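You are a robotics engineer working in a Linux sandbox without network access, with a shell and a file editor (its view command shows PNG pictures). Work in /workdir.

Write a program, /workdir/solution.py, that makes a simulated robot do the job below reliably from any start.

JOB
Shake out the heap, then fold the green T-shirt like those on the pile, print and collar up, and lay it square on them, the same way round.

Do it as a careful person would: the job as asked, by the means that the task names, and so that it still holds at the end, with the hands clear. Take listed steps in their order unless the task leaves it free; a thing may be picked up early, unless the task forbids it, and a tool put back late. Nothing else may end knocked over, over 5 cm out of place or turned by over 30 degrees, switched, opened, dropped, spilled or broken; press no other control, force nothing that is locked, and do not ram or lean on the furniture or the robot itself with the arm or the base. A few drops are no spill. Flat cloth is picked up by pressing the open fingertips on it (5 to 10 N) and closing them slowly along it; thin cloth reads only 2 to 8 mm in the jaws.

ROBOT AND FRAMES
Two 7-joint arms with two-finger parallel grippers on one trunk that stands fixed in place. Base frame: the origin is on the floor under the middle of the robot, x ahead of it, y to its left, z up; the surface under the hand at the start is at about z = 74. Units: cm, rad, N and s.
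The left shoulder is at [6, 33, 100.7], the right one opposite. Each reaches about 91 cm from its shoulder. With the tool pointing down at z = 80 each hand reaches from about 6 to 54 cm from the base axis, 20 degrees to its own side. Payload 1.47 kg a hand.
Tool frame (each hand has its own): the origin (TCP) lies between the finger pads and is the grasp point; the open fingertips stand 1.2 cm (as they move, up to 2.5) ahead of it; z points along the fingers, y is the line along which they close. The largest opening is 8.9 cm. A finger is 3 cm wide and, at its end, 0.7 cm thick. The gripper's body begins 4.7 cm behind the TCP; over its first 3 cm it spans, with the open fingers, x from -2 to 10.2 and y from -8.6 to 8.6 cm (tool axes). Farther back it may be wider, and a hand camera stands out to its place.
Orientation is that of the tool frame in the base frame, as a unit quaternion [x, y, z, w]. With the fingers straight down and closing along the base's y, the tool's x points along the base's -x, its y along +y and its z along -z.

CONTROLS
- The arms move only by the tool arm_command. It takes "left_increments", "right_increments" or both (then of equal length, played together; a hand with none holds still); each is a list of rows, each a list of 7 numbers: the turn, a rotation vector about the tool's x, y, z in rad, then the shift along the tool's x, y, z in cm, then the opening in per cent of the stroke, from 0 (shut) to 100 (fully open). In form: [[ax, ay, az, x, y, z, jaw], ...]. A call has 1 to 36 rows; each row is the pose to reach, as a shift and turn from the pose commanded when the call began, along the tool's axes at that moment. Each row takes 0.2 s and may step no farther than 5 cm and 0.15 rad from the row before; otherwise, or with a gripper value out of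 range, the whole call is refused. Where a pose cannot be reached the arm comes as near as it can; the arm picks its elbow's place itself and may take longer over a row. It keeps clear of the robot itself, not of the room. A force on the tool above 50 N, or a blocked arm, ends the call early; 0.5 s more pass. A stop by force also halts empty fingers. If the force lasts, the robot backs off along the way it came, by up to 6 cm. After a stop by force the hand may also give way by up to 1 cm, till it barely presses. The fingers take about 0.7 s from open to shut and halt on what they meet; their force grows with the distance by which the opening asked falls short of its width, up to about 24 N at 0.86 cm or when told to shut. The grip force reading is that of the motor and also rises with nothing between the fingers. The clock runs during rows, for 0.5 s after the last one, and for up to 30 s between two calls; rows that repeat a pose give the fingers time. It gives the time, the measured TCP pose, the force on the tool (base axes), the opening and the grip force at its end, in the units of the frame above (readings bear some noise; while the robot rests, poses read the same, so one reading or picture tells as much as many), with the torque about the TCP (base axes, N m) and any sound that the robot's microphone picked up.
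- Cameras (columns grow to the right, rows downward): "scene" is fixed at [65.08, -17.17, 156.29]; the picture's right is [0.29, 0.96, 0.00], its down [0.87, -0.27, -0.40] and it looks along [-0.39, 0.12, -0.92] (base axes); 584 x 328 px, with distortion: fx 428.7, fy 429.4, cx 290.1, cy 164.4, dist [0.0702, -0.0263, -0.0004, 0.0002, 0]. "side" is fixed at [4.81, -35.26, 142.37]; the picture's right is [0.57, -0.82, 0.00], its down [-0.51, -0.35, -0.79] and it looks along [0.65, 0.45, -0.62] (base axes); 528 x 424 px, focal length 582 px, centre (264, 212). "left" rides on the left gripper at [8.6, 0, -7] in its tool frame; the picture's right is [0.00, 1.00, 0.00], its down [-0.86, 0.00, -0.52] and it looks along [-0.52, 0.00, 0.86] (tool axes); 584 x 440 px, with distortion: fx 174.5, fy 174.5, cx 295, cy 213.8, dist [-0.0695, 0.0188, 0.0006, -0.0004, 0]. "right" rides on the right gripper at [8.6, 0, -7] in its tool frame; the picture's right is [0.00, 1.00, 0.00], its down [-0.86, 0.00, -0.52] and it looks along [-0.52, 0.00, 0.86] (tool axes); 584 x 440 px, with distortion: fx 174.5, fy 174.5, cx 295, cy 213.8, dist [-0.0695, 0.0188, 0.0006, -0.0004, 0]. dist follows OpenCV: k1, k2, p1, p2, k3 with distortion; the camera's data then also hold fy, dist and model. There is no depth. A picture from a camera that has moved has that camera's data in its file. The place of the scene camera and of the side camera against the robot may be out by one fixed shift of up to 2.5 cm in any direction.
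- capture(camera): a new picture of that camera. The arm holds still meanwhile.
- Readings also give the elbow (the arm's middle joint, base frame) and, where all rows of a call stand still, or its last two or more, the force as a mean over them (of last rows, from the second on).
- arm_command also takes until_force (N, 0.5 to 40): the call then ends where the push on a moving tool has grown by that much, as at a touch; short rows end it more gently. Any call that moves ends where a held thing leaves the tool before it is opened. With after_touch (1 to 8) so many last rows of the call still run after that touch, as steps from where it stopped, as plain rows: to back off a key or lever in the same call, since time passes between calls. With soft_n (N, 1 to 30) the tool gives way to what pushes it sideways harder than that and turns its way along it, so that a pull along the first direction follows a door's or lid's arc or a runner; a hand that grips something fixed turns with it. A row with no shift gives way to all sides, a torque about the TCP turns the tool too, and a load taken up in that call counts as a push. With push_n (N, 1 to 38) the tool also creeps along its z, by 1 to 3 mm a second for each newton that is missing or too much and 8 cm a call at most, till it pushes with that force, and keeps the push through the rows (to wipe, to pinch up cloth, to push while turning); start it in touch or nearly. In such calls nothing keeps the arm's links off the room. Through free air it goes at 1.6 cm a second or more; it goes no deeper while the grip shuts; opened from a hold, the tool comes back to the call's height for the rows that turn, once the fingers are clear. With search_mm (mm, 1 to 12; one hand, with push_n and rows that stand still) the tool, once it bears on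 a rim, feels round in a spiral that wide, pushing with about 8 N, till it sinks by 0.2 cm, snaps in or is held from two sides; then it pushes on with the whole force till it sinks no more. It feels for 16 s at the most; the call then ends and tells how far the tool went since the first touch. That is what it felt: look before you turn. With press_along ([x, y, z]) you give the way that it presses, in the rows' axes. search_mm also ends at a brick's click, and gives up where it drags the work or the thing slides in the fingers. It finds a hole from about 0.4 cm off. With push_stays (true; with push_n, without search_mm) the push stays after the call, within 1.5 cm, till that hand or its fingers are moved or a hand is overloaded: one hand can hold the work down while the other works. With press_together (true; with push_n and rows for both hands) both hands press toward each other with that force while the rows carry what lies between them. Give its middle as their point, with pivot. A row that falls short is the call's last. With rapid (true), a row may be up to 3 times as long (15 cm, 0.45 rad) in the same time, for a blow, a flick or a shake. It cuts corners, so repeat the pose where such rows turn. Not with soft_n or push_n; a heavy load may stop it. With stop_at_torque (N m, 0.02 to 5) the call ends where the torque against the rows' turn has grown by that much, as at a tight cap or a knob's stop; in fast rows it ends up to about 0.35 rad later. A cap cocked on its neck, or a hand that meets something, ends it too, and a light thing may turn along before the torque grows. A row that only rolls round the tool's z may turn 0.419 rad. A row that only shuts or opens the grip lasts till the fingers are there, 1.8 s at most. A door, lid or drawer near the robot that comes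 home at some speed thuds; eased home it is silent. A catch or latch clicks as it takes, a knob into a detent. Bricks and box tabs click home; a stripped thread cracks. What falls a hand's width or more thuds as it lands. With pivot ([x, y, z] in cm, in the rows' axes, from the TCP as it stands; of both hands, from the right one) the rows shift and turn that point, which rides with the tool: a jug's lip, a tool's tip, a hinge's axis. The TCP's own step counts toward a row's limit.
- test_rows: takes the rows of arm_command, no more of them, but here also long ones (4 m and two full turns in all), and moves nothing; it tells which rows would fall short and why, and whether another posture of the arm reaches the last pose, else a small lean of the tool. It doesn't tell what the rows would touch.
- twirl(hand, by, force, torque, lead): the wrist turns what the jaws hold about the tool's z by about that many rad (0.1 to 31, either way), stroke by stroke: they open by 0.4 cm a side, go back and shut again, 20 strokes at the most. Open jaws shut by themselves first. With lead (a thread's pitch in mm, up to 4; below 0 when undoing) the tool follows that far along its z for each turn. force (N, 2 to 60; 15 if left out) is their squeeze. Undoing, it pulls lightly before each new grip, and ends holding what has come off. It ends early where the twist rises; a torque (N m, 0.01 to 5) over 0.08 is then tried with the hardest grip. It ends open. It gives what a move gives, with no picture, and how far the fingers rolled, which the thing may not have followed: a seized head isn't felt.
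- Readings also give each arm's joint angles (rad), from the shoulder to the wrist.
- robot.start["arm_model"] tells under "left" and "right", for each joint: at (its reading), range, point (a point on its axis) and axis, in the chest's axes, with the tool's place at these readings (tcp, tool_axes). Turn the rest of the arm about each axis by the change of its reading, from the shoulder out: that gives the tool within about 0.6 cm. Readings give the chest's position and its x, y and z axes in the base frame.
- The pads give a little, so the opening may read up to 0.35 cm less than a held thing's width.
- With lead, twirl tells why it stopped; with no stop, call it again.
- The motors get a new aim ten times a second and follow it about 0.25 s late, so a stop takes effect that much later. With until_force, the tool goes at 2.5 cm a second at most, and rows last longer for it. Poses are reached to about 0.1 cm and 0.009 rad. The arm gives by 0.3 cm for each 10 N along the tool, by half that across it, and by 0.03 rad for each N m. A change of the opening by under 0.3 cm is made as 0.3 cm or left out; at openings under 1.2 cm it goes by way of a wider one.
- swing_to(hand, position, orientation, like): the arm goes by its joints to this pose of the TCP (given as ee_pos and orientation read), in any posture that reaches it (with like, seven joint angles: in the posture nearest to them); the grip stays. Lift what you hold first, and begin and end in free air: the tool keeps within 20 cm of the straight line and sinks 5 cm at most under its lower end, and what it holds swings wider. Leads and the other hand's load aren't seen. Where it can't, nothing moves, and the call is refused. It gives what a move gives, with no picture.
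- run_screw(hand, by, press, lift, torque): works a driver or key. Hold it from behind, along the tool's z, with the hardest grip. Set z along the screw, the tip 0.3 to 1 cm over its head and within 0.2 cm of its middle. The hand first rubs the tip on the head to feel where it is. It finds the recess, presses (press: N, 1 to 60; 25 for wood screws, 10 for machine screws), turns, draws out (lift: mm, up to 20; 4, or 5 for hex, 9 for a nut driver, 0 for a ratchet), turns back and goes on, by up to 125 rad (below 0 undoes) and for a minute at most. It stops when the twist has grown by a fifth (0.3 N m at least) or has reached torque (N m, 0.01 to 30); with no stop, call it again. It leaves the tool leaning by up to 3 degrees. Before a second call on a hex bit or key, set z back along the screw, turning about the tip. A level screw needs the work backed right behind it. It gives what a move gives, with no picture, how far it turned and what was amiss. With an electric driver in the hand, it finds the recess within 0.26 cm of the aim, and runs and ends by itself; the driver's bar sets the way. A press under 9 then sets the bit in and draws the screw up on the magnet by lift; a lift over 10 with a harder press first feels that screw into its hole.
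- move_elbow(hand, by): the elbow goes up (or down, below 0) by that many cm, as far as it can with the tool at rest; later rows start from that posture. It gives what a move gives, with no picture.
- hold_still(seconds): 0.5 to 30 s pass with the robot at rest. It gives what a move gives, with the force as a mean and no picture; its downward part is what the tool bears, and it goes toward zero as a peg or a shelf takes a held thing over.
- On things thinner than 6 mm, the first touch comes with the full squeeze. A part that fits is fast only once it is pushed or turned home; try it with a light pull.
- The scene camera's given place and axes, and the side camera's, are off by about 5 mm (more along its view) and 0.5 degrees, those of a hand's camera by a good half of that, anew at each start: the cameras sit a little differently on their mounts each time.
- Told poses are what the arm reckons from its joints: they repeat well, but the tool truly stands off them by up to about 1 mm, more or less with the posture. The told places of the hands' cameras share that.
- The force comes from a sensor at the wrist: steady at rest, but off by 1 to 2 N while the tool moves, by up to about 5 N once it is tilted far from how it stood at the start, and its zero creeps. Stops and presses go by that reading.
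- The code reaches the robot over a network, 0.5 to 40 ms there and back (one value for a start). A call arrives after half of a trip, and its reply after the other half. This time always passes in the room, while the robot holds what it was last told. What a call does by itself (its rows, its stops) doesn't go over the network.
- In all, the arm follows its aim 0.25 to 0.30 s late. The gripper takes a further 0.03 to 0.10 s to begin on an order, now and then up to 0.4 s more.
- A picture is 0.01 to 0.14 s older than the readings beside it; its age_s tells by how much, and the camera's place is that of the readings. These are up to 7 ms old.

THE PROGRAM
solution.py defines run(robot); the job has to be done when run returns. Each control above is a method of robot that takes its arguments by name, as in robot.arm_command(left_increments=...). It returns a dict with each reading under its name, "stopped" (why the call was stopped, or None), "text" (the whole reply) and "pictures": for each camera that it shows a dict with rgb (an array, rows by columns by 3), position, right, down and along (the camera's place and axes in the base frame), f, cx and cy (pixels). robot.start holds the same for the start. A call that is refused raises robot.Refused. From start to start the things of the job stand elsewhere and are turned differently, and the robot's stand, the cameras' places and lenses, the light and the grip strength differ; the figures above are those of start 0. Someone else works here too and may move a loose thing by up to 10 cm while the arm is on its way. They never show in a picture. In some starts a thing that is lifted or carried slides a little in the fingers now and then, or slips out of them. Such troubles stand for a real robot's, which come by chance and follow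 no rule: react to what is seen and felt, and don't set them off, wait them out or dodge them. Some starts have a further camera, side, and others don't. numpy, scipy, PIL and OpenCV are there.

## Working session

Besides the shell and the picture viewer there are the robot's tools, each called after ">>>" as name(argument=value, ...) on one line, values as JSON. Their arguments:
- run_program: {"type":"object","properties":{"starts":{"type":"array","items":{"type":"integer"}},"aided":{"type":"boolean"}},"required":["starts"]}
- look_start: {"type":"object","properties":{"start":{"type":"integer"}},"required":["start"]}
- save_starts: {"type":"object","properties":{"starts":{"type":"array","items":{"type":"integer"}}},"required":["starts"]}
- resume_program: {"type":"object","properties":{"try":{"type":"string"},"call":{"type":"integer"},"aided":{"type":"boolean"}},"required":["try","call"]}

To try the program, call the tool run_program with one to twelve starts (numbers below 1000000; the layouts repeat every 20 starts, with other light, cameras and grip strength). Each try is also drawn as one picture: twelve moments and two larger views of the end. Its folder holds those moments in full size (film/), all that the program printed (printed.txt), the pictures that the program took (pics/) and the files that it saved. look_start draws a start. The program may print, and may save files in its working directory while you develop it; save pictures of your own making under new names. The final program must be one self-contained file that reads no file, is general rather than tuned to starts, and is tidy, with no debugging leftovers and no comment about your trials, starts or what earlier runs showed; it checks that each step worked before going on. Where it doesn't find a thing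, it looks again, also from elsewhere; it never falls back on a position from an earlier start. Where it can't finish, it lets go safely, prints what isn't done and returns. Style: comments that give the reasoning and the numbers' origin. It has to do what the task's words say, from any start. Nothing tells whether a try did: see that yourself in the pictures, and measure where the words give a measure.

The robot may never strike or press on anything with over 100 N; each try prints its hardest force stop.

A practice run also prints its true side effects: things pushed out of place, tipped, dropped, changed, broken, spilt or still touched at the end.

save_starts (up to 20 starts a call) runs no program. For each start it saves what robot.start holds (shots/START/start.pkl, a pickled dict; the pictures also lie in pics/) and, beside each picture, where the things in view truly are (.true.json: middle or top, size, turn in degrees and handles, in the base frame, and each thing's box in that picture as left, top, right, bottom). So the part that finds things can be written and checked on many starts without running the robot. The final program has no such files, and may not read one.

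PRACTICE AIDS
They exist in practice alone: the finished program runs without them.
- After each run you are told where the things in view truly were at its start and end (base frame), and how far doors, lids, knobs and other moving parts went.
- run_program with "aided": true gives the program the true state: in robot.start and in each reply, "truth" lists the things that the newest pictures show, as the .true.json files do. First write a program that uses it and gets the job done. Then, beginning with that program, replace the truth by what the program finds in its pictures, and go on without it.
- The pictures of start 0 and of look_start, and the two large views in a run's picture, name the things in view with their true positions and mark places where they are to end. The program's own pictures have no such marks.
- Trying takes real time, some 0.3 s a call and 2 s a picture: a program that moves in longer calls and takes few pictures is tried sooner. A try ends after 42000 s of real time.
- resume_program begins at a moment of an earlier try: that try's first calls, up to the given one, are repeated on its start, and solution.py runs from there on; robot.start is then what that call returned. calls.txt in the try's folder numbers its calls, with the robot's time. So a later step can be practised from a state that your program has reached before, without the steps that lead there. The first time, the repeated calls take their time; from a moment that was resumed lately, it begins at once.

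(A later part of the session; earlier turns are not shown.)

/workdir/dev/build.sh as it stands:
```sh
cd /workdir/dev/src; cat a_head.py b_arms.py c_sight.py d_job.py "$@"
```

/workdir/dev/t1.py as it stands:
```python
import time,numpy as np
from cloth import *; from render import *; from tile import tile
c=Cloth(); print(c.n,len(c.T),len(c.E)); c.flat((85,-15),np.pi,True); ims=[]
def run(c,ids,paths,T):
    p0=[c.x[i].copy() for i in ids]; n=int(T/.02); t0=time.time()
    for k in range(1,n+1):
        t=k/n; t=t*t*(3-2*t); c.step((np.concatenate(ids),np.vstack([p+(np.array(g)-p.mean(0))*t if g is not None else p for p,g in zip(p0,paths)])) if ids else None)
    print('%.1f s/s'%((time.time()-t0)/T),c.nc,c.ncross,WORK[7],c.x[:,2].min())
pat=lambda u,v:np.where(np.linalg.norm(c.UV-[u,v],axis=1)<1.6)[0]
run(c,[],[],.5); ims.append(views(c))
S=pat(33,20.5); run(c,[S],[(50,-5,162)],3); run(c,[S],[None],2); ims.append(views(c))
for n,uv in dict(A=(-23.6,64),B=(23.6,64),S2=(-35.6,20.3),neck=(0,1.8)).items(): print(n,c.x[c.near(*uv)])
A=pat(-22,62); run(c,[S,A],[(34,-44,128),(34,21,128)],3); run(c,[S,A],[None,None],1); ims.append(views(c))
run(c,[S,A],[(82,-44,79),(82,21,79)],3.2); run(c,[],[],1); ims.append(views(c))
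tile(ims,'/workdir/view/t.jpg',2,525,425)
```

```bash
cd /workdir; cat dev/m2.py dev/mock.py dev/scenery.py; cat dev/cloth.py | head -120
```

```text
import sys,os,glob,numpy as np,pickle,time
sys.path.insert(0,'/workdir/dev')
import mock; from mock import Mock; from tile import tile
exec(os.popen('bash /workdir/dev/build.sh').read())
name=sys.argv[1]; n=int(sys.argv[2]); begin=sys.argv[3]; code=sys.argv[4]; V=eval('dict(%s)'%(sys.argv[5] if len(sys.argv)>5 else '')); out='/tmp/m/'+name; globals().update({k:v for k,v in V.items() if k.isupper()})
os.system('rm -rf '+out); os.makedirs(out); os.chdir(out)
def init(m):
    c=m.c
    if begin.startswith('heap'): return m.heap(int(begin[4:]))
    if begin=='u': c.flat((85,-28),np.pi,0); c.X[:,2]+=4
    elif begin=='h': c.flat((94,-18),np.pi,0); c.X[:,2]+=4
    elif begin=='t': c.flat((24,-14),0,1); c.X[:,2]+=4
    else: c.X[:]=np.load('/tmp/m/%s.npy'%begin)
    for k in range(60): c.step()
m=Mock(n,out,init=init,**V.get('kw',{})); t0=time.time(); job=j=Job(m); x,y,a=m.c.pile
def save(k): np.save('/tmp/m/%s_%s.npy'%(name,k),m.c.X)
try:
    if code!='run(m)': j.pile=Frame(*([x,y]+way(np.degrees(a))*17.1),np.degrees(a))
    exec(code)
except Exception:
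    import traceback; traceback.print_exc()
print(m.score()); print('sim %.0f real %.0f'%(m.t,time.time()-t0))
F=sorted(glob.glob('f*.jpg')); F=[F[i] for i in V['show'] if i<len(F)] if 'show' in V else F; tile([cv2.imread(f) for f in F],'/workdir/view/%s.jpg'%name,V.get('cols',6),320,260)
"""Rehearsal robot around cloth.py"""
import numpy as np, cv2, pickle, json, os, time
from scipy.spatial.transform import Rotation as Rot, Slerp
from cloth import Cloth
import render, geo
from arm import Arm, spheres
HANDS=('left','right'); LAY=json.load(open('/workdir/dev/layouts.json'))
tipd=lambda w:float(np.interp(w,[0,2,3,4,5,6,7,8.9],[2.47,2.56,2.54,2.47,2.35,2.15,1.9,1.24]))
class Hand: pass
class Mock:
    class Refused(Exception): pass
    def __init__(s,n,out,aided=True,init=None,pics=True,**kw):
        s.st=st=pickle.load(open('/workdir/shots/%d/start.pkl'%(n%20),'rb')); s.rs=np.random.RandomState(n); s.aided=aided; s.out=out; s.pics=pics; os.makedirs(out,exist_ok=True)
        s.c=c=Cloth(**kw); x,y,yaw=LAY[str(n%20)]; c.pile=(x,y,np.radians(yaw+90)); c.set_boxes(); s.t=0.; s.H={}; s.film=[]; s.warn=[]; s.calls=0; s.kine=False; s.slip=0.
        for h in HANDS:
            a=s.H[h]=Hand(); a.p=np.array(st[h+'_ee_pos'],float); a.R=Rot.from_quat(st[h+'_orientation']); a.aim=(a.p.copy(),a.R); a.f=(a.p.copy(),a.R); a.w=a.wa=8.88
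            a.arm=Arm(h); a.arm.q=np.array(st[h+'_joint angles']); a.ids=None; a.pinch=None; a.layers=0; a.P=a.arm.fk(a.arm.q)[2]
        s.cast=s.rs.uniform(.85,1.15,3)*s.rs.uniform(.8,1.2); s.rays={}
        (init or (lambda m:m.heap(n)))(s)
        s.start=dict(s.reading(),arm_model=st['arm_model'],pictures={k:s.picture(k) for k in st['pictures']})
    def heap(s,n):
        f='/workdir/dev/heaps/%d.npy'%(n%12); c=s.c
        if not os.path.exists(f):
            rs=np.random.RandomState(n%12); pile=c.pile; c.pile=None; c.set_boxes(); c.flat((85,-15),np.pi,rs.rand()<.5); i=rs.randint(c.n); ids=np.where(np.linalg.norm(c.UV-c.UV[i],axis=1)<1.7)[0]; p0=c.x[ids]; m=p0.mean(0)
            for k in range(400):
                t=k*.02; g=np.array([54,-10,150.]); u=min(t/2,1); p=m+(g-m)*u*u*(3-2*u)
                if t>3.5: p=g+[5*np.sin(3*(t-3.5)+n)*min(t-3.5,1),5*np.sin(4.1*(t-3.5)),-min((t-3.5)*22,68)]
                c.step((ids,p0-m+p) if t<7 else None)
            os.makedirs(os.path.dirname(f),exist_ok=True); np.save(f,c.X); c.pile=pile; c.set_boxes()
        X=np.load(f); a=s.rs.uniform(0,7); X[:,:2]=(X[:,:2]-X[:,:2].mean(0))@np.array([[np.cos(a),np.sin(a)],[-np.sin(a),np.cos(a)]])+[4,-10]; c.X[:]=X; c.V[:]=0
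        c.X[:,1]-=max(0,c.x[:,1].max()-(c.pile[1]-18))
    def note(s,*a):
        m=' '.join(map(str,a)); s.warn.append('t%.1f '%s.t+m); print('   !! t%.1f'%s.t,m,flush=True)
    def floor(s,p):
        x,y,a=s.c.pile; d=p[:2]-[x,y]; u=d@[np.cos(a),np.sin(a)]; v=d@[-np.sin(a),np.cos(a)]
        return 77.5 if abs(u)<17.8 and abs(v)<13.9 else 74.
    def contact(s,a):
        M=a.R.as_matrix(); T=[a.p+M@[x,y*(a.w/2+.3),tipd(a.w)] for x in(-1.5,1.5) for y in(-1,1)]
        return min(t[2]-s.floor(t) for t in T)
    def tick(s):
        ids=[];tg=[]; c=s.c
        for h,a in s.H.items():
            k=.155; lerp=lambda A,B:(A[0]+(B[0]-A[0])*k,A[1]*Rot.from_rotvec((A[1].inv()*B[1]).as_rotvec()*k))
            a.f=lerp(a.f,a.aim); a.p,a.R=lerp((a.p,a.R),a.f); w0=a.w; a.w=max(a.w+np.clip(a.wa-a.w,-.25,.25),a.layers*.12 if a.wa<.3 else 0)
            if getattr(a,'push',False):
                dz=-np.clip(s.contact(a)-.15,-.1,.06); a.p=a.p+[0,0,dz]; a.f=(a.f[0]+[0,0,dz],a.f[1]); a.off+=dz; a.aim=(a.aim[0]+[0,0,dz],a.aim[1])
            if s.kine: a.layers=4*(a.wa<.3); continue
            if a.ids is not None and a.w>w0+1e-6 and a.w>a.layers*.12+.6: a.ids=a.pinch=None; a.layers=0; c.still=0
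            if a.ids is None and a.w<w0-1e-6 and a.wa<w0:
                L=a.R.inv().apply(c.x-a.p); T=tipd(w0); low=s.contact(a)<.6
                if low:
                    z=a.R.as_matrix()[:,2]; e=np.cross(a.R.as_matrix()[:,1],[0,0,1.]); e/=np.linalg.norm(e); tip=a.p+z*T; g=np.cross([0,0,1.],e); g*=np.sign(g@a.R.as_matrix()[:,1])
                    d=c.x-tip; u,v=d@e,d@g; m=(np.abs(u)<1.6)&(np.abs(v)<w0/2+.5)&(d[:,2]<4)
                    if (m&(np.abs(v)>w0/2-2.2)).sum()>=2: a.ids=np.where(m)[0]; a.pinch=(u[m],v[m],d[m,2],w0/2+.5,e,g,c.x[m,2]-np.array([s.floor(p) for p in c.x[m]])); a.mode='table'
                elif a.w<3.5 or ((np.abs(L[:,0])<1.6)&(np.abs(np.abs(L[:,1])-w0/2)<.4)&(L[:,2]<T)&(L[:,2]>-2)).any() or a.w<1:
                    m=(np.abs(L[:,0])<1.7)&(np.abs(L[:,1])<w0/2+.3)&(L[:,2]<T+.3)&(L[:,2]>-3)
                    if m.sum()>=1 and a.wa<w0: a.ids=np.where(m)[0]; a.pinch=(L[m],w0/2+.3); a.mode='air'
                if a.ids is not None:
                    a.layers=max(1,len(a.ids)/(3.2 if a.mode=='air' else 5)); a.loc=None
                    U=c.UV[a.ids]; s.grips=getattr(s,'grips',[])+[(round(s.t,1),h,a.mode,len(U),U.mean(0).round(1).tolist(),float(np.ptp(U,axis=0).max().round(1)))]; print('   grip',s.grips[-1],flush=True)
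            if a.ids is not None:
                if a.loc is None or a.w<w0-1e-6:
                    if a.mode=='table':
                        u,v,dz,W,e,g,hz=a.pinch; k=min(1,max(a.w,.9)/2/(W-.5)); tip=a.p+a.R.as_matrix()[:,2]*tipd(a.w); r=np.sqrt(1-k*k); hz=np.minimum(hz,1.5)
                        top=v[np.argmin(np.abs(v))]; one=(v.min()>-W+2.2)|(v.max()<W-2.2)
                        rise=(W-np.abs(v))*r*.9
                        P=tip+u[:,None]*e+(v*k+np.sign(v)*np.minimum(np.abs(v),1)*hz*r*.6)[:,None]*g; P[:,2]+=dz+rise
                        a.loc=a.R.inv().apply(P-a.p)
                    else:
                        L,W=a.pinch; a.loc=L.copy(); k=max(a.w/2,.5); a.loc[:,1]=np.clip(L[:,1],-k,k) if np.ptp(L[:,1])>2*k+9 else (L[:,1]-L[:,1].mean())*min(1,2*k/(np.ptp(L[:,1])+1e-6))+np.clip(L[:,1].mean(),-k+.5,k-.5)
                ids.append(a.ids); tg.append(a.p+a.R.apply(a.loc))
        if not s.kine: c.step((np.concatenate(ids),np.vstack(tg)) if ids else None)
        s.t+=.02
    def check(s,poses):
        S={}; short=None
        for h,a in s.H.items():
            p,R=poses.get(h,a.aim)
            if h in poses:
                q,ep,er,P=a.arm.ik(p,R.as_matrix())
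                if ep>.3 or er>.03: short='%s out of reach by %.1f cm %.2f rad at %s q %s'%(h,ep,er,p.round(0),q.round(1))
                a.arm.q=q; a.P=P
                if max(abs(q[4]),abs(q[6]))>2.8: s.near[h+' j5/j7 limit']=min(3.05-max(abs(q[4]),abs(q[6])),s.near.get(h+' j5/j7 limit',9))
                if q[5]<.3: s.near[h+' j6']=min(q[5],s.near.get(h+' j6',9))
            X=S[h]=spheres(p,R.as_matrix(),a.P,a.w); B=X[2:]
            for name,gap in (('table',np.where(B[:,0]>19,B[:,2]-B[:,3]-74,9).min()),('wall',min((95.5-B[:,0]-B[:,3]).min(),(56-B[:,1]-B[:,3]).min())),
                ('bottles',(np.linalg.norm(X[:,:3]-np.clip(X[:,:3],[29.5,-79,74],[34.5,-54,91]),axis=1)-X[:,3]).min()),('glasses',(np.linalg.norm(X[:,:3]-np.clip(X[:,:3],[27,-79,74],[45,-54,82]),axis=1)-X[:,3]).min()),
                ('trunk',(np.linalg.norm(X[:12,:3]-np.clip(X[:12,:3],[-8,-8,60],[8,8,150]),axis=1)-X[:12,3]).min())):
                if gap<.5: s.near[h+' '+name]=min(gap,s.near.get(h+' '+name,9))
        D=np.linalg.norm(S['left'][:,None,:3]-S['right'][None,:,:3],axis=2)-S['left'][:,None,3]-S['right'][None,:,3]
        if D.min()<1.5: s.near['arms']=min(D.min(),s.near.get('arms',9))
        return short
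    def arm_command(s,left_increments=None,right_increments=None,rapid=False,push_n=None,until_force=None,**kw):
        rows={h:np.array(r,float) for h,r in (('left',left_increments),('right',right_increments)) if r is not None}; n=len(next(iter(rows.values()))); s.calls+=1; s.near={}; text=''
        if not 1<=n<=36 or any(len(r)!=n for r in rows.values()) or (rapid and push_n): raise s.Refused('rows')
        T={}
        for h,r in rows.items():
            a=s.H[h]; p,R=a.aim; T[h]=[(p,R,a.wa)]+[(p+R.apply(x[3:6]),R*Rot.from_rotvec(x[:3]),x[6]*.0888) for x in r]; k=3 if rapid else 1; a.push=bool(push_n); a.off=0.
            for A,B in zip(T[h],T[h][1:]):
                rv=(A[1].inv()*B[1]).as_rotvec()
                if np.linalg.norm(A[0]-B[0])>5*k+1e-6 or np.linalg.norm(rv)>(.15*k if np.abs(rv[:2]).max()>1e-3 else max(.419,.15*k))+1e-6 or not 0<=B[2]<=8.8801: raise s.Refused('step')
        for i in range(n):
            short=s.check({h:t[i+1][:2] for h,t in T.items()})
            if short and not text: s.note(short); text='out of reach'
            for k in range(1,11):
                for h,t in T.items():
                    a=s.H[h]; A,B=t[i],t[i+1]; a.aim=(A[0]+(B[0]-A[0])*k/10+[0,0,a.off],A[1]*Rot.from_rotvec((A[1].inv()*B[1]).as_rotvec()*k/10)); a.wa=B[2]
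                s.tick()
        for k in range(25): s.tick()
        for h in rows:
            a=s.H[h]; a.push=False
            if s.contact(a)<-.6: s.note(h,'digs in by %.1f'%-s.contact(a))
        for k in range(6): s.tick()
        for k,g in s.near.items(): s.note('near',k,'%.1f'%g)
        s.snap(); return dict(s.reading(),text=text)
    def snap(s,label=''):
        if s.kine: return
        im=render.views(s.c,'%d t%.1f %s'%(s.calls,s.t,label))
        for a,col in zip(s.H.values(),((255,0,0),(0,0,255))): cv2.circle(im,(int((50-a.p[1])*5),int((100-a.p[0])*5)),4,col,1)
        cv2.imwrite('%s/f%03d.jpg'%(s.out,s.calls),im)
    def swing_to(s,hand,position,orientation,like=None):
        a=s.H[hand]; a.aim=a.f=(np.array(position,float),Rot.from_quat(orientation)); a.p,a.R=a.aim; a.arm.q=np.array(like,float); a.arm.q,ep,er,a.P=a.arm.ik(a.p,a.R.as_matrix(),n=100); s.calls+=1; return s.hold_still(2)
    def hold_still(s,seconds):
        for k in range(int(seconds/.02)): s.tick()
        return s.reading()
    def truth(s):
        c=s.c; x=c.x; px,py,a=c.pile
        return [dict(name='green t-shirt',centre=x.mean(0).round(1).tolist(),own_corners=[x[c.near(*u)].round(1).tolist() for u in((-23.6,64),(23.6,64),(35.6,20.3),(-35.6,20.3))],neck=((x[c.near(0,1.8,1)]+x[c.near(0,7.5,0)]+x[c.near(7.3,0)]*.5+x[c.near(-7.3,0)]*.5)/3).round(1).tolist(),lies_open=0,top_z=float(x[:,2].max())),
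                dict(name='folded green t-shirt',centre=[px,py,76.9],size=[28.6,37.2,2],yaw=np.degrees(a)-90)]
    def reading(s):
        r=dict(t=round(s.t,2),stopped=None,text='',pictures={})
        for h,a in s.H.items():
            r.update({h+'_ee_pos':a.aim[0].round(2).tolist(),h+'_orientation':a.aim[1].as_quat().round(4).tolist(),h+'_ft_force':[0,0,0],h+'_grip_width':round(a.w,2),h+'_grip_force':24. if a.wa<.3 else 0.,h+'_joint angles':a.arm.q.round(2).tolist(),h+'_elbow':a.P[3].tolist()})
        if s.aided: r['truth']=s.truth()
        return r
    def picture(s,cam):
        p={k:v for k,v in s.st['pictures'][cam].items() if k!='rgb'}; h,w=s.st['pictures'][cam]['rgb'].shape[:2]
        if cam in HANDS:
            a=s.H[cam]; p.update(position=a.p+a.R.apply([8.6,0,-7]),right=a.R.apply([0,1,0]),down=a.R.apply([-.857,0,-.515]),along=a.R.apply([-.515,0,.857]))
        if not s.pics: p['rgb']=np.zeros((h,w,3),np.uint8); return p
        import scenery; p['rgb']=scenery.shoot(s,cam,p,w,h); return p
    def capture(s,camera):
        if camera not in s.st['pictures']: raise s.Refused('camera')
        s.calls+=1; r=dict(stopped=None,text='',pictures={camera:s.picture(camera)}); p=r['pictures'][camera]
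        if s.pics:
            f='%s/%03d_%s'%(s.out,s.calls,camera); geo.save(f+'.png',p['rgb']); json.dump({k:np.asarray(v).tolist() for k,v in p.items() if k!='rgb'},open(f+'.json','w'))
        if s.aided: r['truth']=s.truth()
        return r
    def score(s):
        """extent of the shirt in the pile's frame"""
        c=s.c; x,y,a=c.pile; d=c.x[:,:2]-[x,y]; u=d@[np.cos(a),np.sin(a)]; v=d@[-np.sin(a),np.cos(a)]; k=c.near(0,1.8,1)
        return 'u %.1f..%.1f v %.1f..%.1f neck (%.1f %.1f) z %.1f..%.1f cross %d'%(u.min(),u.max(),v.min(),v.max(),u[k],v[k],c.x[:,2].min(),c.x[:,2].max(),c.crossed())
"""camera pictures for the rehearsal robot"""
import numpy as np, cv2, render, geo
def shoot(s,cam,p,w,h):
    if cam not in s.rays:
        U,V=np.meshgrid(np.arange(w),np.arange(h)); q=np.stack([(U-p['cx'])/p['f'],(V-p['cy'])/p.get('fy',p['f'])],-1).reshape(-1,1,2)
        q=cv2.undistortPointsIter(q,np.eye(3),np.array(p.get('dist',[0]*5),float),None,None,(3,40,1e-6)).reshape(h,w,2); s.rays[cam]=np.dstack([q,np.ones((h,w))])
    o=np.array(p['position'],float); A=np.array([p['right'],p['down'],p['along']],float); R=s.rays[cam]@A
    im=np.empty((h,w,3),np.float32); im[:]=(170,150,115); im[R[...,2]>.2]=(185,185,183); Z=np.full((h,w),1e9,np.float32)
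    def hit(z):
        t=(z-o[2])/np.where(np.abs(R[...,2])<1e-6,1e-6,R[...,2]); return t,o[:2]+R[...,:2]*t[...,None]
    t,P=hit(74); m=(t>0)&(P[...,0]>23)&(P[...,0]<95)&(P[...,1]>-82)&(P[...,1]<48.5); im[m]=(158,160,156); Z[m]=t[m]+.5
    im[(t>0)&(P[...,0]<18)&(np.abs(P[...,1])<45)]=45; im[m&(P[...,0]>27)&(P[...,0]<63)&(P[...,1]<-51)]=(70,50,42)
    x,y,a=s.c.pile
    for z in np.linspace(74,77.1,8):
        t,P=hit(z); d=P-[x,y]; v=17.1-(d@[np.cos(a),np.sin(a)]); u=-(d@[-np.sin(a),np.cos(a)]); m=(t>0)&(np.abs(u)<13.9)&(v<35.1)&(v>np.interp(np.abs(u),[0,7.5,10],[1.7,0,2]))
        im[m]=render.GREEN*.6 if z<77 else render.TEX[0][((v[m]+1)*8).astype(int),((u[m]+38)*8).astype(int)]; Z[m]=t[m]+.3
    X=s.c.x; uv=geo.project(p,X); O,Z=render.draw(np.c_[uv,(X-o)@A[2]],s.c.T,w,h,Z); m,col=render.shade(s.c,O,o); im[m]=col
    if cam in('left','right'):
        k=int(s.H[cam].w*9); cv2.fillPoly(im,[np.int32([(295-k-14,240),(295-k,240),(295-k-10,365),(295+k+10,365),(295+k,240),(295+k+14,240),(584,430),(584,440),(0,440),(0,430)])],(25,25,25))
    return np.clip(cv2.GaussianBlur(im,(0,0),.8)*s.cast+s.rs.randn(h,w,3)*2,0,255).astype(np.uint8)
"""Rehearsal cloth: small-step XPBD T-shirt with self contact. Units cm, s."""
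import numpy as np, cv2
from scipy.spatial import Delaunay
from jit import jit
HS=16383
@jit
def broad(X:'v',V:'v',nv:'n',T:'i',nt:'n',E:'i',ne:'n',R:'v',m:'s',horizon:'s',head:'i',nxt:'i',item:'i',LO:'v',HI:'v',VF:'i',EE:'i',cnt:'i',cap:'n'):
    for i in range(HS+1): head[i]=-1
    k=0
    for t in range(nt):
        a=X[T[3*t]]; b=X[T[3*t+1]]; c=X[T[3*t+2]]
        lo=min(min(a,b),c)-m; hi=max(max(a,b),c)+m; LO[t]=lo; HI[t]=hi
        lo=(lo+500.)*0.4; hi=(hi+500.)*0.4
        for ix in range(int(vx(lo)),min(int(vx(hi)),int(vx(lo))+3)+1):
            for iy in range(int(vy(lo)),min(int(vy(hi)),int(vy(lo))+3)+1):
                for iz in range(int(vz(lo)),min(int(vz(hi)),int(vz(lo))+3)+1):
                    h=(ix*1009+iy*31+iz*7919)&HS; item[k]=t; nxt[k]=head[h]; head[h]=k; k+=1
    n=0
    for i in range(nv):
        p=X[i]; q=(p+500.)*0.4; k=head[(int(vx(q))*1009+int(vy(q))*31+int(vz(q))*7919)&HS]
        while k>=0:
            t=item[k]; k=nxt[k]
            if anygt(LO[t],p) or anygt(p,HI[t]): continue
            if T[3*t]==i or T[3*t+1]==i or T[3*t+2]==i: continue
            if n<cap: VF[2*n]=i; VF[2*n+1]=t; n+=1
    cnt[0]=n
    for i in range(HS+1): head[i]=-1
    n=0
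    for e in range(ne):
        i0=E[2*e]; i1=E[2*e+1]; a=X[i0]; b=X[i1]; lo=min(a,b); hi=max(a,b); LO[e]=lo-m; HI[e]=hi+m
        q=((a+b)*0.5+500.)*0.4; cx=int(vx(q)); cy=int(vy(q)); cz=int(vz(q))
        for ix in range(cx-1,cx+2):
            for iy in range(cy-1,cy+2):
                for iz in range(cz-1,cz+2):
                    k=head[(ix*1009+iy*31+iz*7919)&HS]
                    while k>=0:
                        t=k; k=nxt[k]
                        if anygt(LO[t],hi) or anygt(lo,HI[t]): continue
                        j0=E[2*t]; j1=E[2*t+1]
                        if j0==i0 or j0==i1 or j1==i0 or j1==i1: continue
                        c=X[j0]; d1=b-a; d2=X[j1]-c; r=a-c; aa=dot(d1,d1); ee=dot(d2,d2); f=dot(d2,r); cc=dot(d1,r); bb=dot(d1,d2)
                        u=min(max((bb*f-cc*ee)/(aa*ee-bb*bb+1e-6),0.),1.); w=min(max((bb*u+f)/ee,0.),1.); u=min(max((bb*w-cc)/aa,0.),1.)
                        r=r+d1*u-d2*w
                        if dot(r,r)<m*m and n<cap: EE[2*n]=e; EE[2*n+1]=t; n+=1
        h=(cx*1009+cy*31+cz*7919)&HS; nxt[e]=head[h]; head[h]=e
    cnt[1]=n
    return 0
@jit
def narrow(X:'v',V:'v',W:'f',T:'i',E:'i',VF:'i',EE:'i',cnt:'i',th:'s',hz:'s',CI:'i',CD:'v',cap:'n',off:'i'):
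    n=0
    for k in range(cnt[0]):
        i=VF[2*k]; t=VF[2*k+1]*3; ia=T[t]; ib=T[t+1]; ic=T[t+2]
        a=X[ia]; e1=X[ib]-a; e2=X[ic]-a; p=X[i]-a; d11=dot(e1,e1); d12=dot(e1,e2); d22=dot(e2,e2); p1=dot(p,e1); p2=dot(p,e2)
        den=1./(d11*d22-d12*d12+1e-9); u=(d22*p1-d12*p2)*den; v=(d11*p2-d12*p1)*den; w=1.-u-v
        if min(min(u,v),w)<-0.2: continue
        u=max(u,0.); v=max(v,0.); w=max(w,0.); den=1./(u+v+w); u*=den; v*=den; w*=den
        d=p-e1*u-e2*v; l=sqrt(dot(d,d))+1e-9; d=d/l
        r=V[i]-V[ia]*w-V[ib]*u-V[ic]*v
        if l>th+0.04+max(-dot(r,d),0.)*hz*1.5 or n>=cap: continue
        if off[i]+off[ia]+off[ib]+off[ic]>0: continue
        m=W[i]+W[ia]*w*w+W[ib]*u*u+W[ic]*v*v
        if m<0.03: continue
        CI[4*n]=i; CI[4*n+1]=ia; CI[4*n+2]=ib; CI[4*n+3]=ic; CD[2*n]=vec(1.,-w,-u,-v); CD[2*n+1]=vec(vx(d),vy(d),vz(d),1./m); n+=1
    for k in range(cnt[1]):
        t=EE[2*k]*2; i=E[t]; ia=E[t+1]; t=EE[2*k+1]*2; ib=E[t]; ic=E[t+1]
        a=X[i]; c=X[ib]; e1=X[ia]-a; e2=X[ic]-c; r=a-c; aa=dot(e1,e1); ee=dot(e2,e2); f=dot(e2,r); cc=dot(e1,r); bb=dot(e1,e2)
        u=(bb*f-cc*ee)/(aa*ee-bb*bb+1e-5); w=(bb*u+f)/ee
        if min(u,w)<-0.1 or max(u,w)>1.1: continue
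        w=min(max(w,0.),1.); u=min(max((bb*w-cc)/aa,0.),1.)
        d=r+e1*u-e2*w; l=sqrt(dot(d,d))+1e-9; d=d/l; v=1.-u; z=1.-w
        r=V[i]*v+V[ia]*u-V[ib]*z-V[ic]*w
        if l>th+0.02+max(-dot(r,d),0.)*hz*1.5 or n>=cap: continue
        if off[i]+off[ia]+off[ib]+off[ic]>0: continue
        m=W[i]*v*v+W[ia]*u*u+W[ib]*z*z+W[ic]*w*w
        if m<0.03: continue
        CI[4*n]=i; CI[4*n+1]=ia; CI[4*n+2]=ib; CI[4*n+3]=ic; CD[2*n]=vec(v,u,-z,-w); CD[2*n+1]=vec(vx(d),vy(d),vz(d),1./m); n+=1
    return n
@jit
def sub(X:'v',P:'v',V:'v',W:'f',nv:'n',E:'i',EL:'f',ne:'n',B:'i',BK:'v',BA:'f',nb:'n',CI:'i',CD:'v',nc:'n',BOX:'v',nbox:'n',h:'s',steps:'n',th:'s',mu:'s',mug:'s',damp:'s',soft:'s',al:'s',visc:'s'):
    g=vec(0.,0.,-981.)*h; up=vec(0.,0.,1.)
    for it in range(steps):
        for i in range(nv):
            v=V[i]
            if W[i]>0.: v=v*damp+g
            P[i]=X[i]; X[i]=X[i]+v*h
        for e in range(ne):
            i=E[2*e]; j=E[2*e+1]; a=X[i]; b=X[j]; d=a-b; l=sqrt(dot(d,d))+1e-9; c=l-EL[e]; wi=W[i]; wj=W[j]
            c=max(c,c*soft)
            d=d*(c/(l*(wi+wj+al))); X[i]=a-d*wi; X[j]=b+d*wj
        for e in range(nb):
            i=B[4*e]; j=B[4*e+1]; m=B[4*e+2]; n=B[4*e+3]; k=BK[e]; a=X[i]; b=X[j]; c=X[m]; d=X[n]
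            k0=vx(k); k1=vy(k); k2=vz(k); k3=vw(k); q=(b-a)*k1+(c-a)*k2+(d-a)*k3; v=P[i]; v=q-((P[j]-v)*k1+(P[m]-v)*k2+(P[n]-v)*k3)
            q=(q+v*visc)*BA[e]
            X[i]=a-q*(k0*W[i]); X[j]=b-q*(k1*W[j]); X[m]=c-q*(k2*W[m]); X[n]=d-q*(k3*W[n])
        for e in range(nc):
            i=CI[4*e]; j=CI[4*e+1]; m=CI[4*e+2]; n=CI[4*e+3]; k=CD[2*e]; nn=CD[2*e+1]; a=X[i]; b=X[j]; c=X[m]; d=X[n]
            k1=vy(k); k2=vz(k); k3=vw(k); q=(b-a)*k1+(c-a)*k2+(d-a)*k3; l=th-dot(q,nn)
            if l<=0.: continue
            v=P[i]; v=q-((P[j]-v)*k1+(P[m]-v)*k2+(P[n]-v)*k3); vn=dot(v,nn); l=min(l,max(-vn,0.)+0.002); v=v-nn*vn
            q=(nn*l-v*min(mu*l/(sqrt(dot(v,v))+1e-9),1.))*vw(nn); q=vec(vx(q),vy(q),vz(q))
            X[i]=a+q*(vx(k)*W[i]); X[j]=b+q*(k1*W[j]); X[m]=c+q*(k2*W[m]); X[n]=d+q*(k3*W[n])
        for i in range(nv):
            a=X[i]
            if W[i]>0. and vz(a)<6.:
                for e in range(nbox):
                    q=a-BOX[4*e]; k=BOX[4*e+1]; k0=BOX[4*e+2]; k1=cross(up,k0); q=vec(dot(q,k0),dot(q,k1),vz(q))
                    d=q-min(max(q,-k),k); l=dot(d,d)
                    if l>0.25: continue
                    l=sqrt(l)
                    if l<1e-6: nn=up; l=0.05
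                    else: nn=(k0*vx(d)+k1*vy(d)+up*vz(d))/l; l=0.5-l
                    v=a-P[i]; vn=dot(v,nn); l=min(l,max(-vn,0.)+0.01); v=v-nn*vn
                    a=a+nn*l-v*min(mug*BOX[4*e+3]*l/(sqrt(dot(v,v))+1e-9),1.)
                X[i]=a
            V[i]=(a-P[i])/h
    return 0
@jit
def crossings(X:'v',T:'i',VF:'i',cnt:'i',NB:'i',NS:'i',off:'i'):
    n=0
    for k in range(cnt[0]):
```

```bash
cd /workdir; ls runs/008_start18 runs/008_start18/pics | head -150; cat /tmp/t1.py; cat dev/geo.py dev/orth.py dev/tile.py
```

```text
runs/008_start18:
calls.txt
film
film.png
log.txt
pics
printed.txt
solution.py

runs/008_start18/pics:
000_left.json
000_left.png
000_right.json
000_right.png
000_scene.json
000_scene.png
000_side.json
000_side.png
003_left.json
003_left.png
004_right.json
004_right.png
005_scene.json
005_scene.png
006_side.json
006_side.png
008_left.json
008_left.png
011_left.json
011_left.png
014_right.json
014_right.png
015_scene.json
015_scene.png
016_side.json
016_side.png
018_right.json
018_right.png
019_scene.json
019_scene.png
020_side.json
020_side.png
022_right.json
022_right.png
023_scene.json
023_scene.png
024_side.json
024_side.png
026_right.json
026_right.png
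027_side.json
027_side.png
030_right.json
030_right.png
032_left.json
032_left.png
033_right.json
033_right.png
034_scene.json
034_scene.png
035_side.json
035_side.png
039_right.json
039_right.png
040_scene.json
040_scene.png
041_side.json
041_side.png
043_right.json
043_right.png
046_right.json
046_right.png
048_scene.json
048_scene.png
049_side.json
049_side.png
050_right.json
050_right.png
055_left.json
055_left.png
056_right.json
056_right.png
057_scene.json
057_scene.png
058_side.json
058_side.png
060_left.json
060_left.png
061_right.json
061_right.png
064_left.json
064_left.png
065_right.json
065_right.png
067_scene.json
067_scene.png
068_side.json
068_side.png
070_scene.json
070_scene.png
071_side.json
071_side.png
073_scene.json
073_scene.png
076_left.json
076_left.png
077_right.json
077_right.png
078_scene.json
078_scene.png
079_side.json
079_side.png
081_left.json
081_left.png
082_right.json
082_right.png
084_left.json
084_left.png
085_right.json
085_right.png
088_left.json
088_left.png
089_right.json
089_right.png
091_scene.json
091_scene.png
092_side.json
092_side.png
093_left.json
093_left.png
095_scene.json
095_scene.png
096_side.json
096_side.png
097_left.json
097_left.png
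101_left.json
101_left.png
102_right.json
102_right.png
103_scene.json
103_scene.png
104_side.json
104_side.png
106_left.json
106_left.png
107_right.json
107_right.png
110_left.json
110_left.png
import sys,time,glob; sys.path.insert(0,'/workdir/dev')
import geo,json,pickle
from tile import tile
for f in ('a_head','b_arms','c_sight'): exec(open('/workdir/dev/src/%s.py'%f).read())
LAY=json.load(open('dev/layouts.json'))
def show(pl,pts=(),win=((25,85),(-35,25))):
    im=np.dstack([pl.ink*255,pl.shirt*120+pl.cloth*60,pl.seen*80]).astype(np.uint8)
    for p,c in pts: cv2.circle(im,tuple(int(round(v)) for v in ((np.array(p[:2])-CORNER)*CELLS)[::-1]),3,c,1)
    (a,b),(c,d)=win; return im[int((a-20)*4):int((b-20)*4),int((c+56)*4):int((d+56)*4)][::-1,::-1,::-1].copy()
ims=[]
sets=[(n,pickle.load(open('shots/%d/start.pkl'%n,'rb'))['pictures']) for n in range(0,20,2)]
for n in (13,14,15,17,18,19):
    d='runs/008_start%d/pics/'%n; sets.append((n,{h:geo.load(sorted(glob.glob(d+'*_%s.png'%h))[1]) for h in HANDS}))
for n,P in sets:
    t0=time.time(); pics=[Picture(P[h]) for h in HANDS]; pl=Plan(pics,PILE_TOP); f=pl.find_print(); x,y,yaw=LAY[str(n)]
    tr=[t for t in next(v for v in json.load(open(glob.glob('shots/%d/**/*scene.true.json'%n,recursive=True)[0])).values() if isinstance(v,list)) if t['name']=='green t-shirt'][0]
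    hp=Plan(pics,TABLE+1,f,tall=True); L=hp.lobes(); c=np.array(tr['own_corners'])
    print(n,'match %.2f'%pl.match,f and (f.point(17.1,0)-[x,y]).round(1),f and round(f.facing-yaw-90,1),'cast',pics[0].cast.round(2),pics[1].cast.round(2),'lobe',(L[0][0]-c[2,:2]).round(1),L[0][1].round(1),'%.1fs'%(time.time()-t0))
    ims.append(show(hp,[(L[0][0],(255,0,0)),(L[1][0],(255,255,0)),(c[2],(255,255,255))]))
tile(ims,'view/t.jpg',6,300,300)
import numpy as np, cv2, json, pickle
def project(p, P):
    P=np.asarray(P,float); d=P-np.asarray(p['position'])
    x=d@np.asarray(p['right']); y=d@np.asarray(p['down']); z=d@np.asarray(p['along'])
    zz=np.maximum(z,1e-3); a=x/zz; b=y/zz
    k=p.get('dist'); ok=z>1
    if k is not None:
        k1,k2,p1,p2,k3=k; r2=a*a+b*b
        ok&=r2<(6.5 if p['f']<250 else 1.3)
        s=1+k1*r2+k2*r2**2+k3*r2**3
        a,b=a*s+2*p1*a*b+p2*(r2+2*a*a), b*s+p1*(r2+2*b*b)+2*p2*a*b
    u=p['f']*a+p['cx']; v=p.get('fy',p['f'])*b+p['cy']
    return np.stack([np.where(ok,u,-1e4),np.where(ok,v,-1e4)],-1)
def ortho(p,z=74,x=(10,95),y=(-90,60),s=6):
    X,Y=np.meshgrid(x[1]-(np.arange(int((x[1]-x[0])*s))+.5)/s, y[1]-(np.arange(int((y[1]-y[0])*s))+.5)/s,indexing='ij')
    uv=project(p,np.stack([X,Y,np.full_like(X,z)],-1)).astype(np.float32)
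    return cv2.remap(p['rgb'],uv[...,0],uv[...,1],cv2.INTER_CUBIC)
def grid(im,x=(10,95),y=(-90,60),s=6):
    im=im.copy()
    for v in range(int(np.ceil(x[0]/10))*10,int(x[1])+1,10):
        r=int((x[1]-v)*s); ov=im.copy(); cv2.line(ov,(0,r),(im.shape[1],r),(255,255,0),1); im=cv2.addWeighted(ov,.35,im,.65,0); cv2.putText(im,str(v),(2,r-2),0,.4,(255,255,0),1)
    for v in range(int(np.ceil(y[0]/10))*10,int(y[1])+1,10):
        c=int((y[1]-v)*s); ov=im.copy(); cv2.line(ov,(c,0),(c,im.shape[0]),(255,255,0),1); im=cv2.addWeighted(ov,.35,im,.65,0); cv2.putText(im,str(v),(c+2,12),0,.4,(255,255,0),1)
    return im
def load(png):
    p=json.load(open(png[:-4]+'.json')); p['rgb']=cv2.imread(png)[:,:,::-1].copy(); return p
def save(name,rgb): cv2.imwrite(name,rgb[:,:,::-1])
import sys; sys.path.insert(0,'/workdir/dev')
from geo import *; from tile import tile
k=dict(x=(15,100),y=(-60,45),s=6); ims=[]
for f in sys.argv[2:]:
    im=grid(ortho(load(f),74.4,**k),**k); im=np.clip(im.astype(float)*1.25,0,255).astype(np.uint8)[:,:,::-1].copy()
    cv2.putText(im,f.replace('runs/','').replace('/pics',''),(30,30),0,.5,(0,255,255),1); ims.append(im)
tile(ims,'view/t.jpg',int(sys.argv[1]),630,510)
import sys,cv2,numpy as np,os
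def tile(files,out,cols=3,w=584,h=440):
    ims=[]
    for f in files:
        im=cv2.imread(f) if isinstance(f,str) else f
        s=min(w/im.shape[1],h/im.shape[0]); im=cv2.resize(im,None,fx=s,fy=s,interpolation=cv2.INTER_AREA if s<1 else cv2.INTER_CUBIC)
        im=np.pad(im,((0,h-im.shape[0]),(0,w-im.shape[1]),(0,0)))
        if isinstance(f,str): cv2.putText(im,'/'.join(f.split('/')[-3:]).replace('/pics','').replace('.png',''),(4,14),0,.45,(0,255,255),1)
        ims.append(im)
    while len(ims)%cols: ims.append(np.zeros_like(ims[0]))
    cv2.imwrite(out,np.vstack([np.hstack(ims[i:i+cols]) for i in range(0,len(ims),cols)]),[cv2.IMWRITE_JPEG_QUALITY,90])
if __name__=='__main__':
    c,w,h=map(int,sys.argv[1].split(','))
    tile(sys.argv[2:],'view/t.jpg',c,w,h)
```

```bash
cd /workdir; (timeout 560 python3 dev/m2.py A 0 t "j.fold(); j.look()" > /tmp/A.txt 2>&1 &) ; timeout 560 python3 dev/m2.py B 1 heap1 "j.find_pile(); j.spread(j.take_lobe()); j.look(); save('s')" > /tmp/B.txt 2>&1; cat /tmp/A.txt; echo; cat /tmp/B.txt
```

```text
   grip (4.3, 'left', 'table', 18, [20.4, 35.9], 5.5)
   grip (4.3, 'right', 'table', 13, [-20.8, 35.8], 5.5)
   !! t17.0 near arms -0.9
   !! t18.2 near arms 0.3
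   grip (18.8, 'left', 'table', 37, [13.9, 30.2], 55.7)
   grip (18.8, 'right', 'table', 34, [14.7, 37.1], 5.6)
   !! t20.2 near arms 0.4
   !! t22.0 near arms -0.9
   !! t22.0 near right j5/j7 limit 0.2
   !! t28.1 near left j5/j7 limit -0.1
   !! t30.7 near left j5/j7 limit -0.1
   !! t34.3 near arms 1.2
u -18.1..17.8 v -16.9..13.2 neck (16.1 0.2) z 76.1..82.6 cross 290
sim 34 real 94

   grip (7.3, 'left', 'table', 6, [-15.9, 27.9], 3.2)
   grip (17.2, 'right', 'air', 12, [19.1, 61.2], 5.4)
   grip (29.6, 'left', 'air', 21, [-31.5, 19.9], 9.2)
   grip (42.9, 'right', 'air', 33, [21.3, 57.5], 12.3)
   grip (55.3, 'left', 'air', 19, [-25.2, 14.2], 13.3)
Traceback (most recent call last):
  File "/workdir/dev/m2.py", line 19, in <module>
    exec(code)
    ~~~~^^^^^^
  File "<string>", line 1, in <module>
  File "<string>", line 873, in spread
  File "<string>", line 706, in take_sleeves
  File "<string>", line 468, in farthest
Trouble: the shirt is not where it was laid
u 2.0..33.2 v -67.9..-12.2 neck (19.9 -19.1) z 74.1..83.9 cross 545
sim 66 real 187
```

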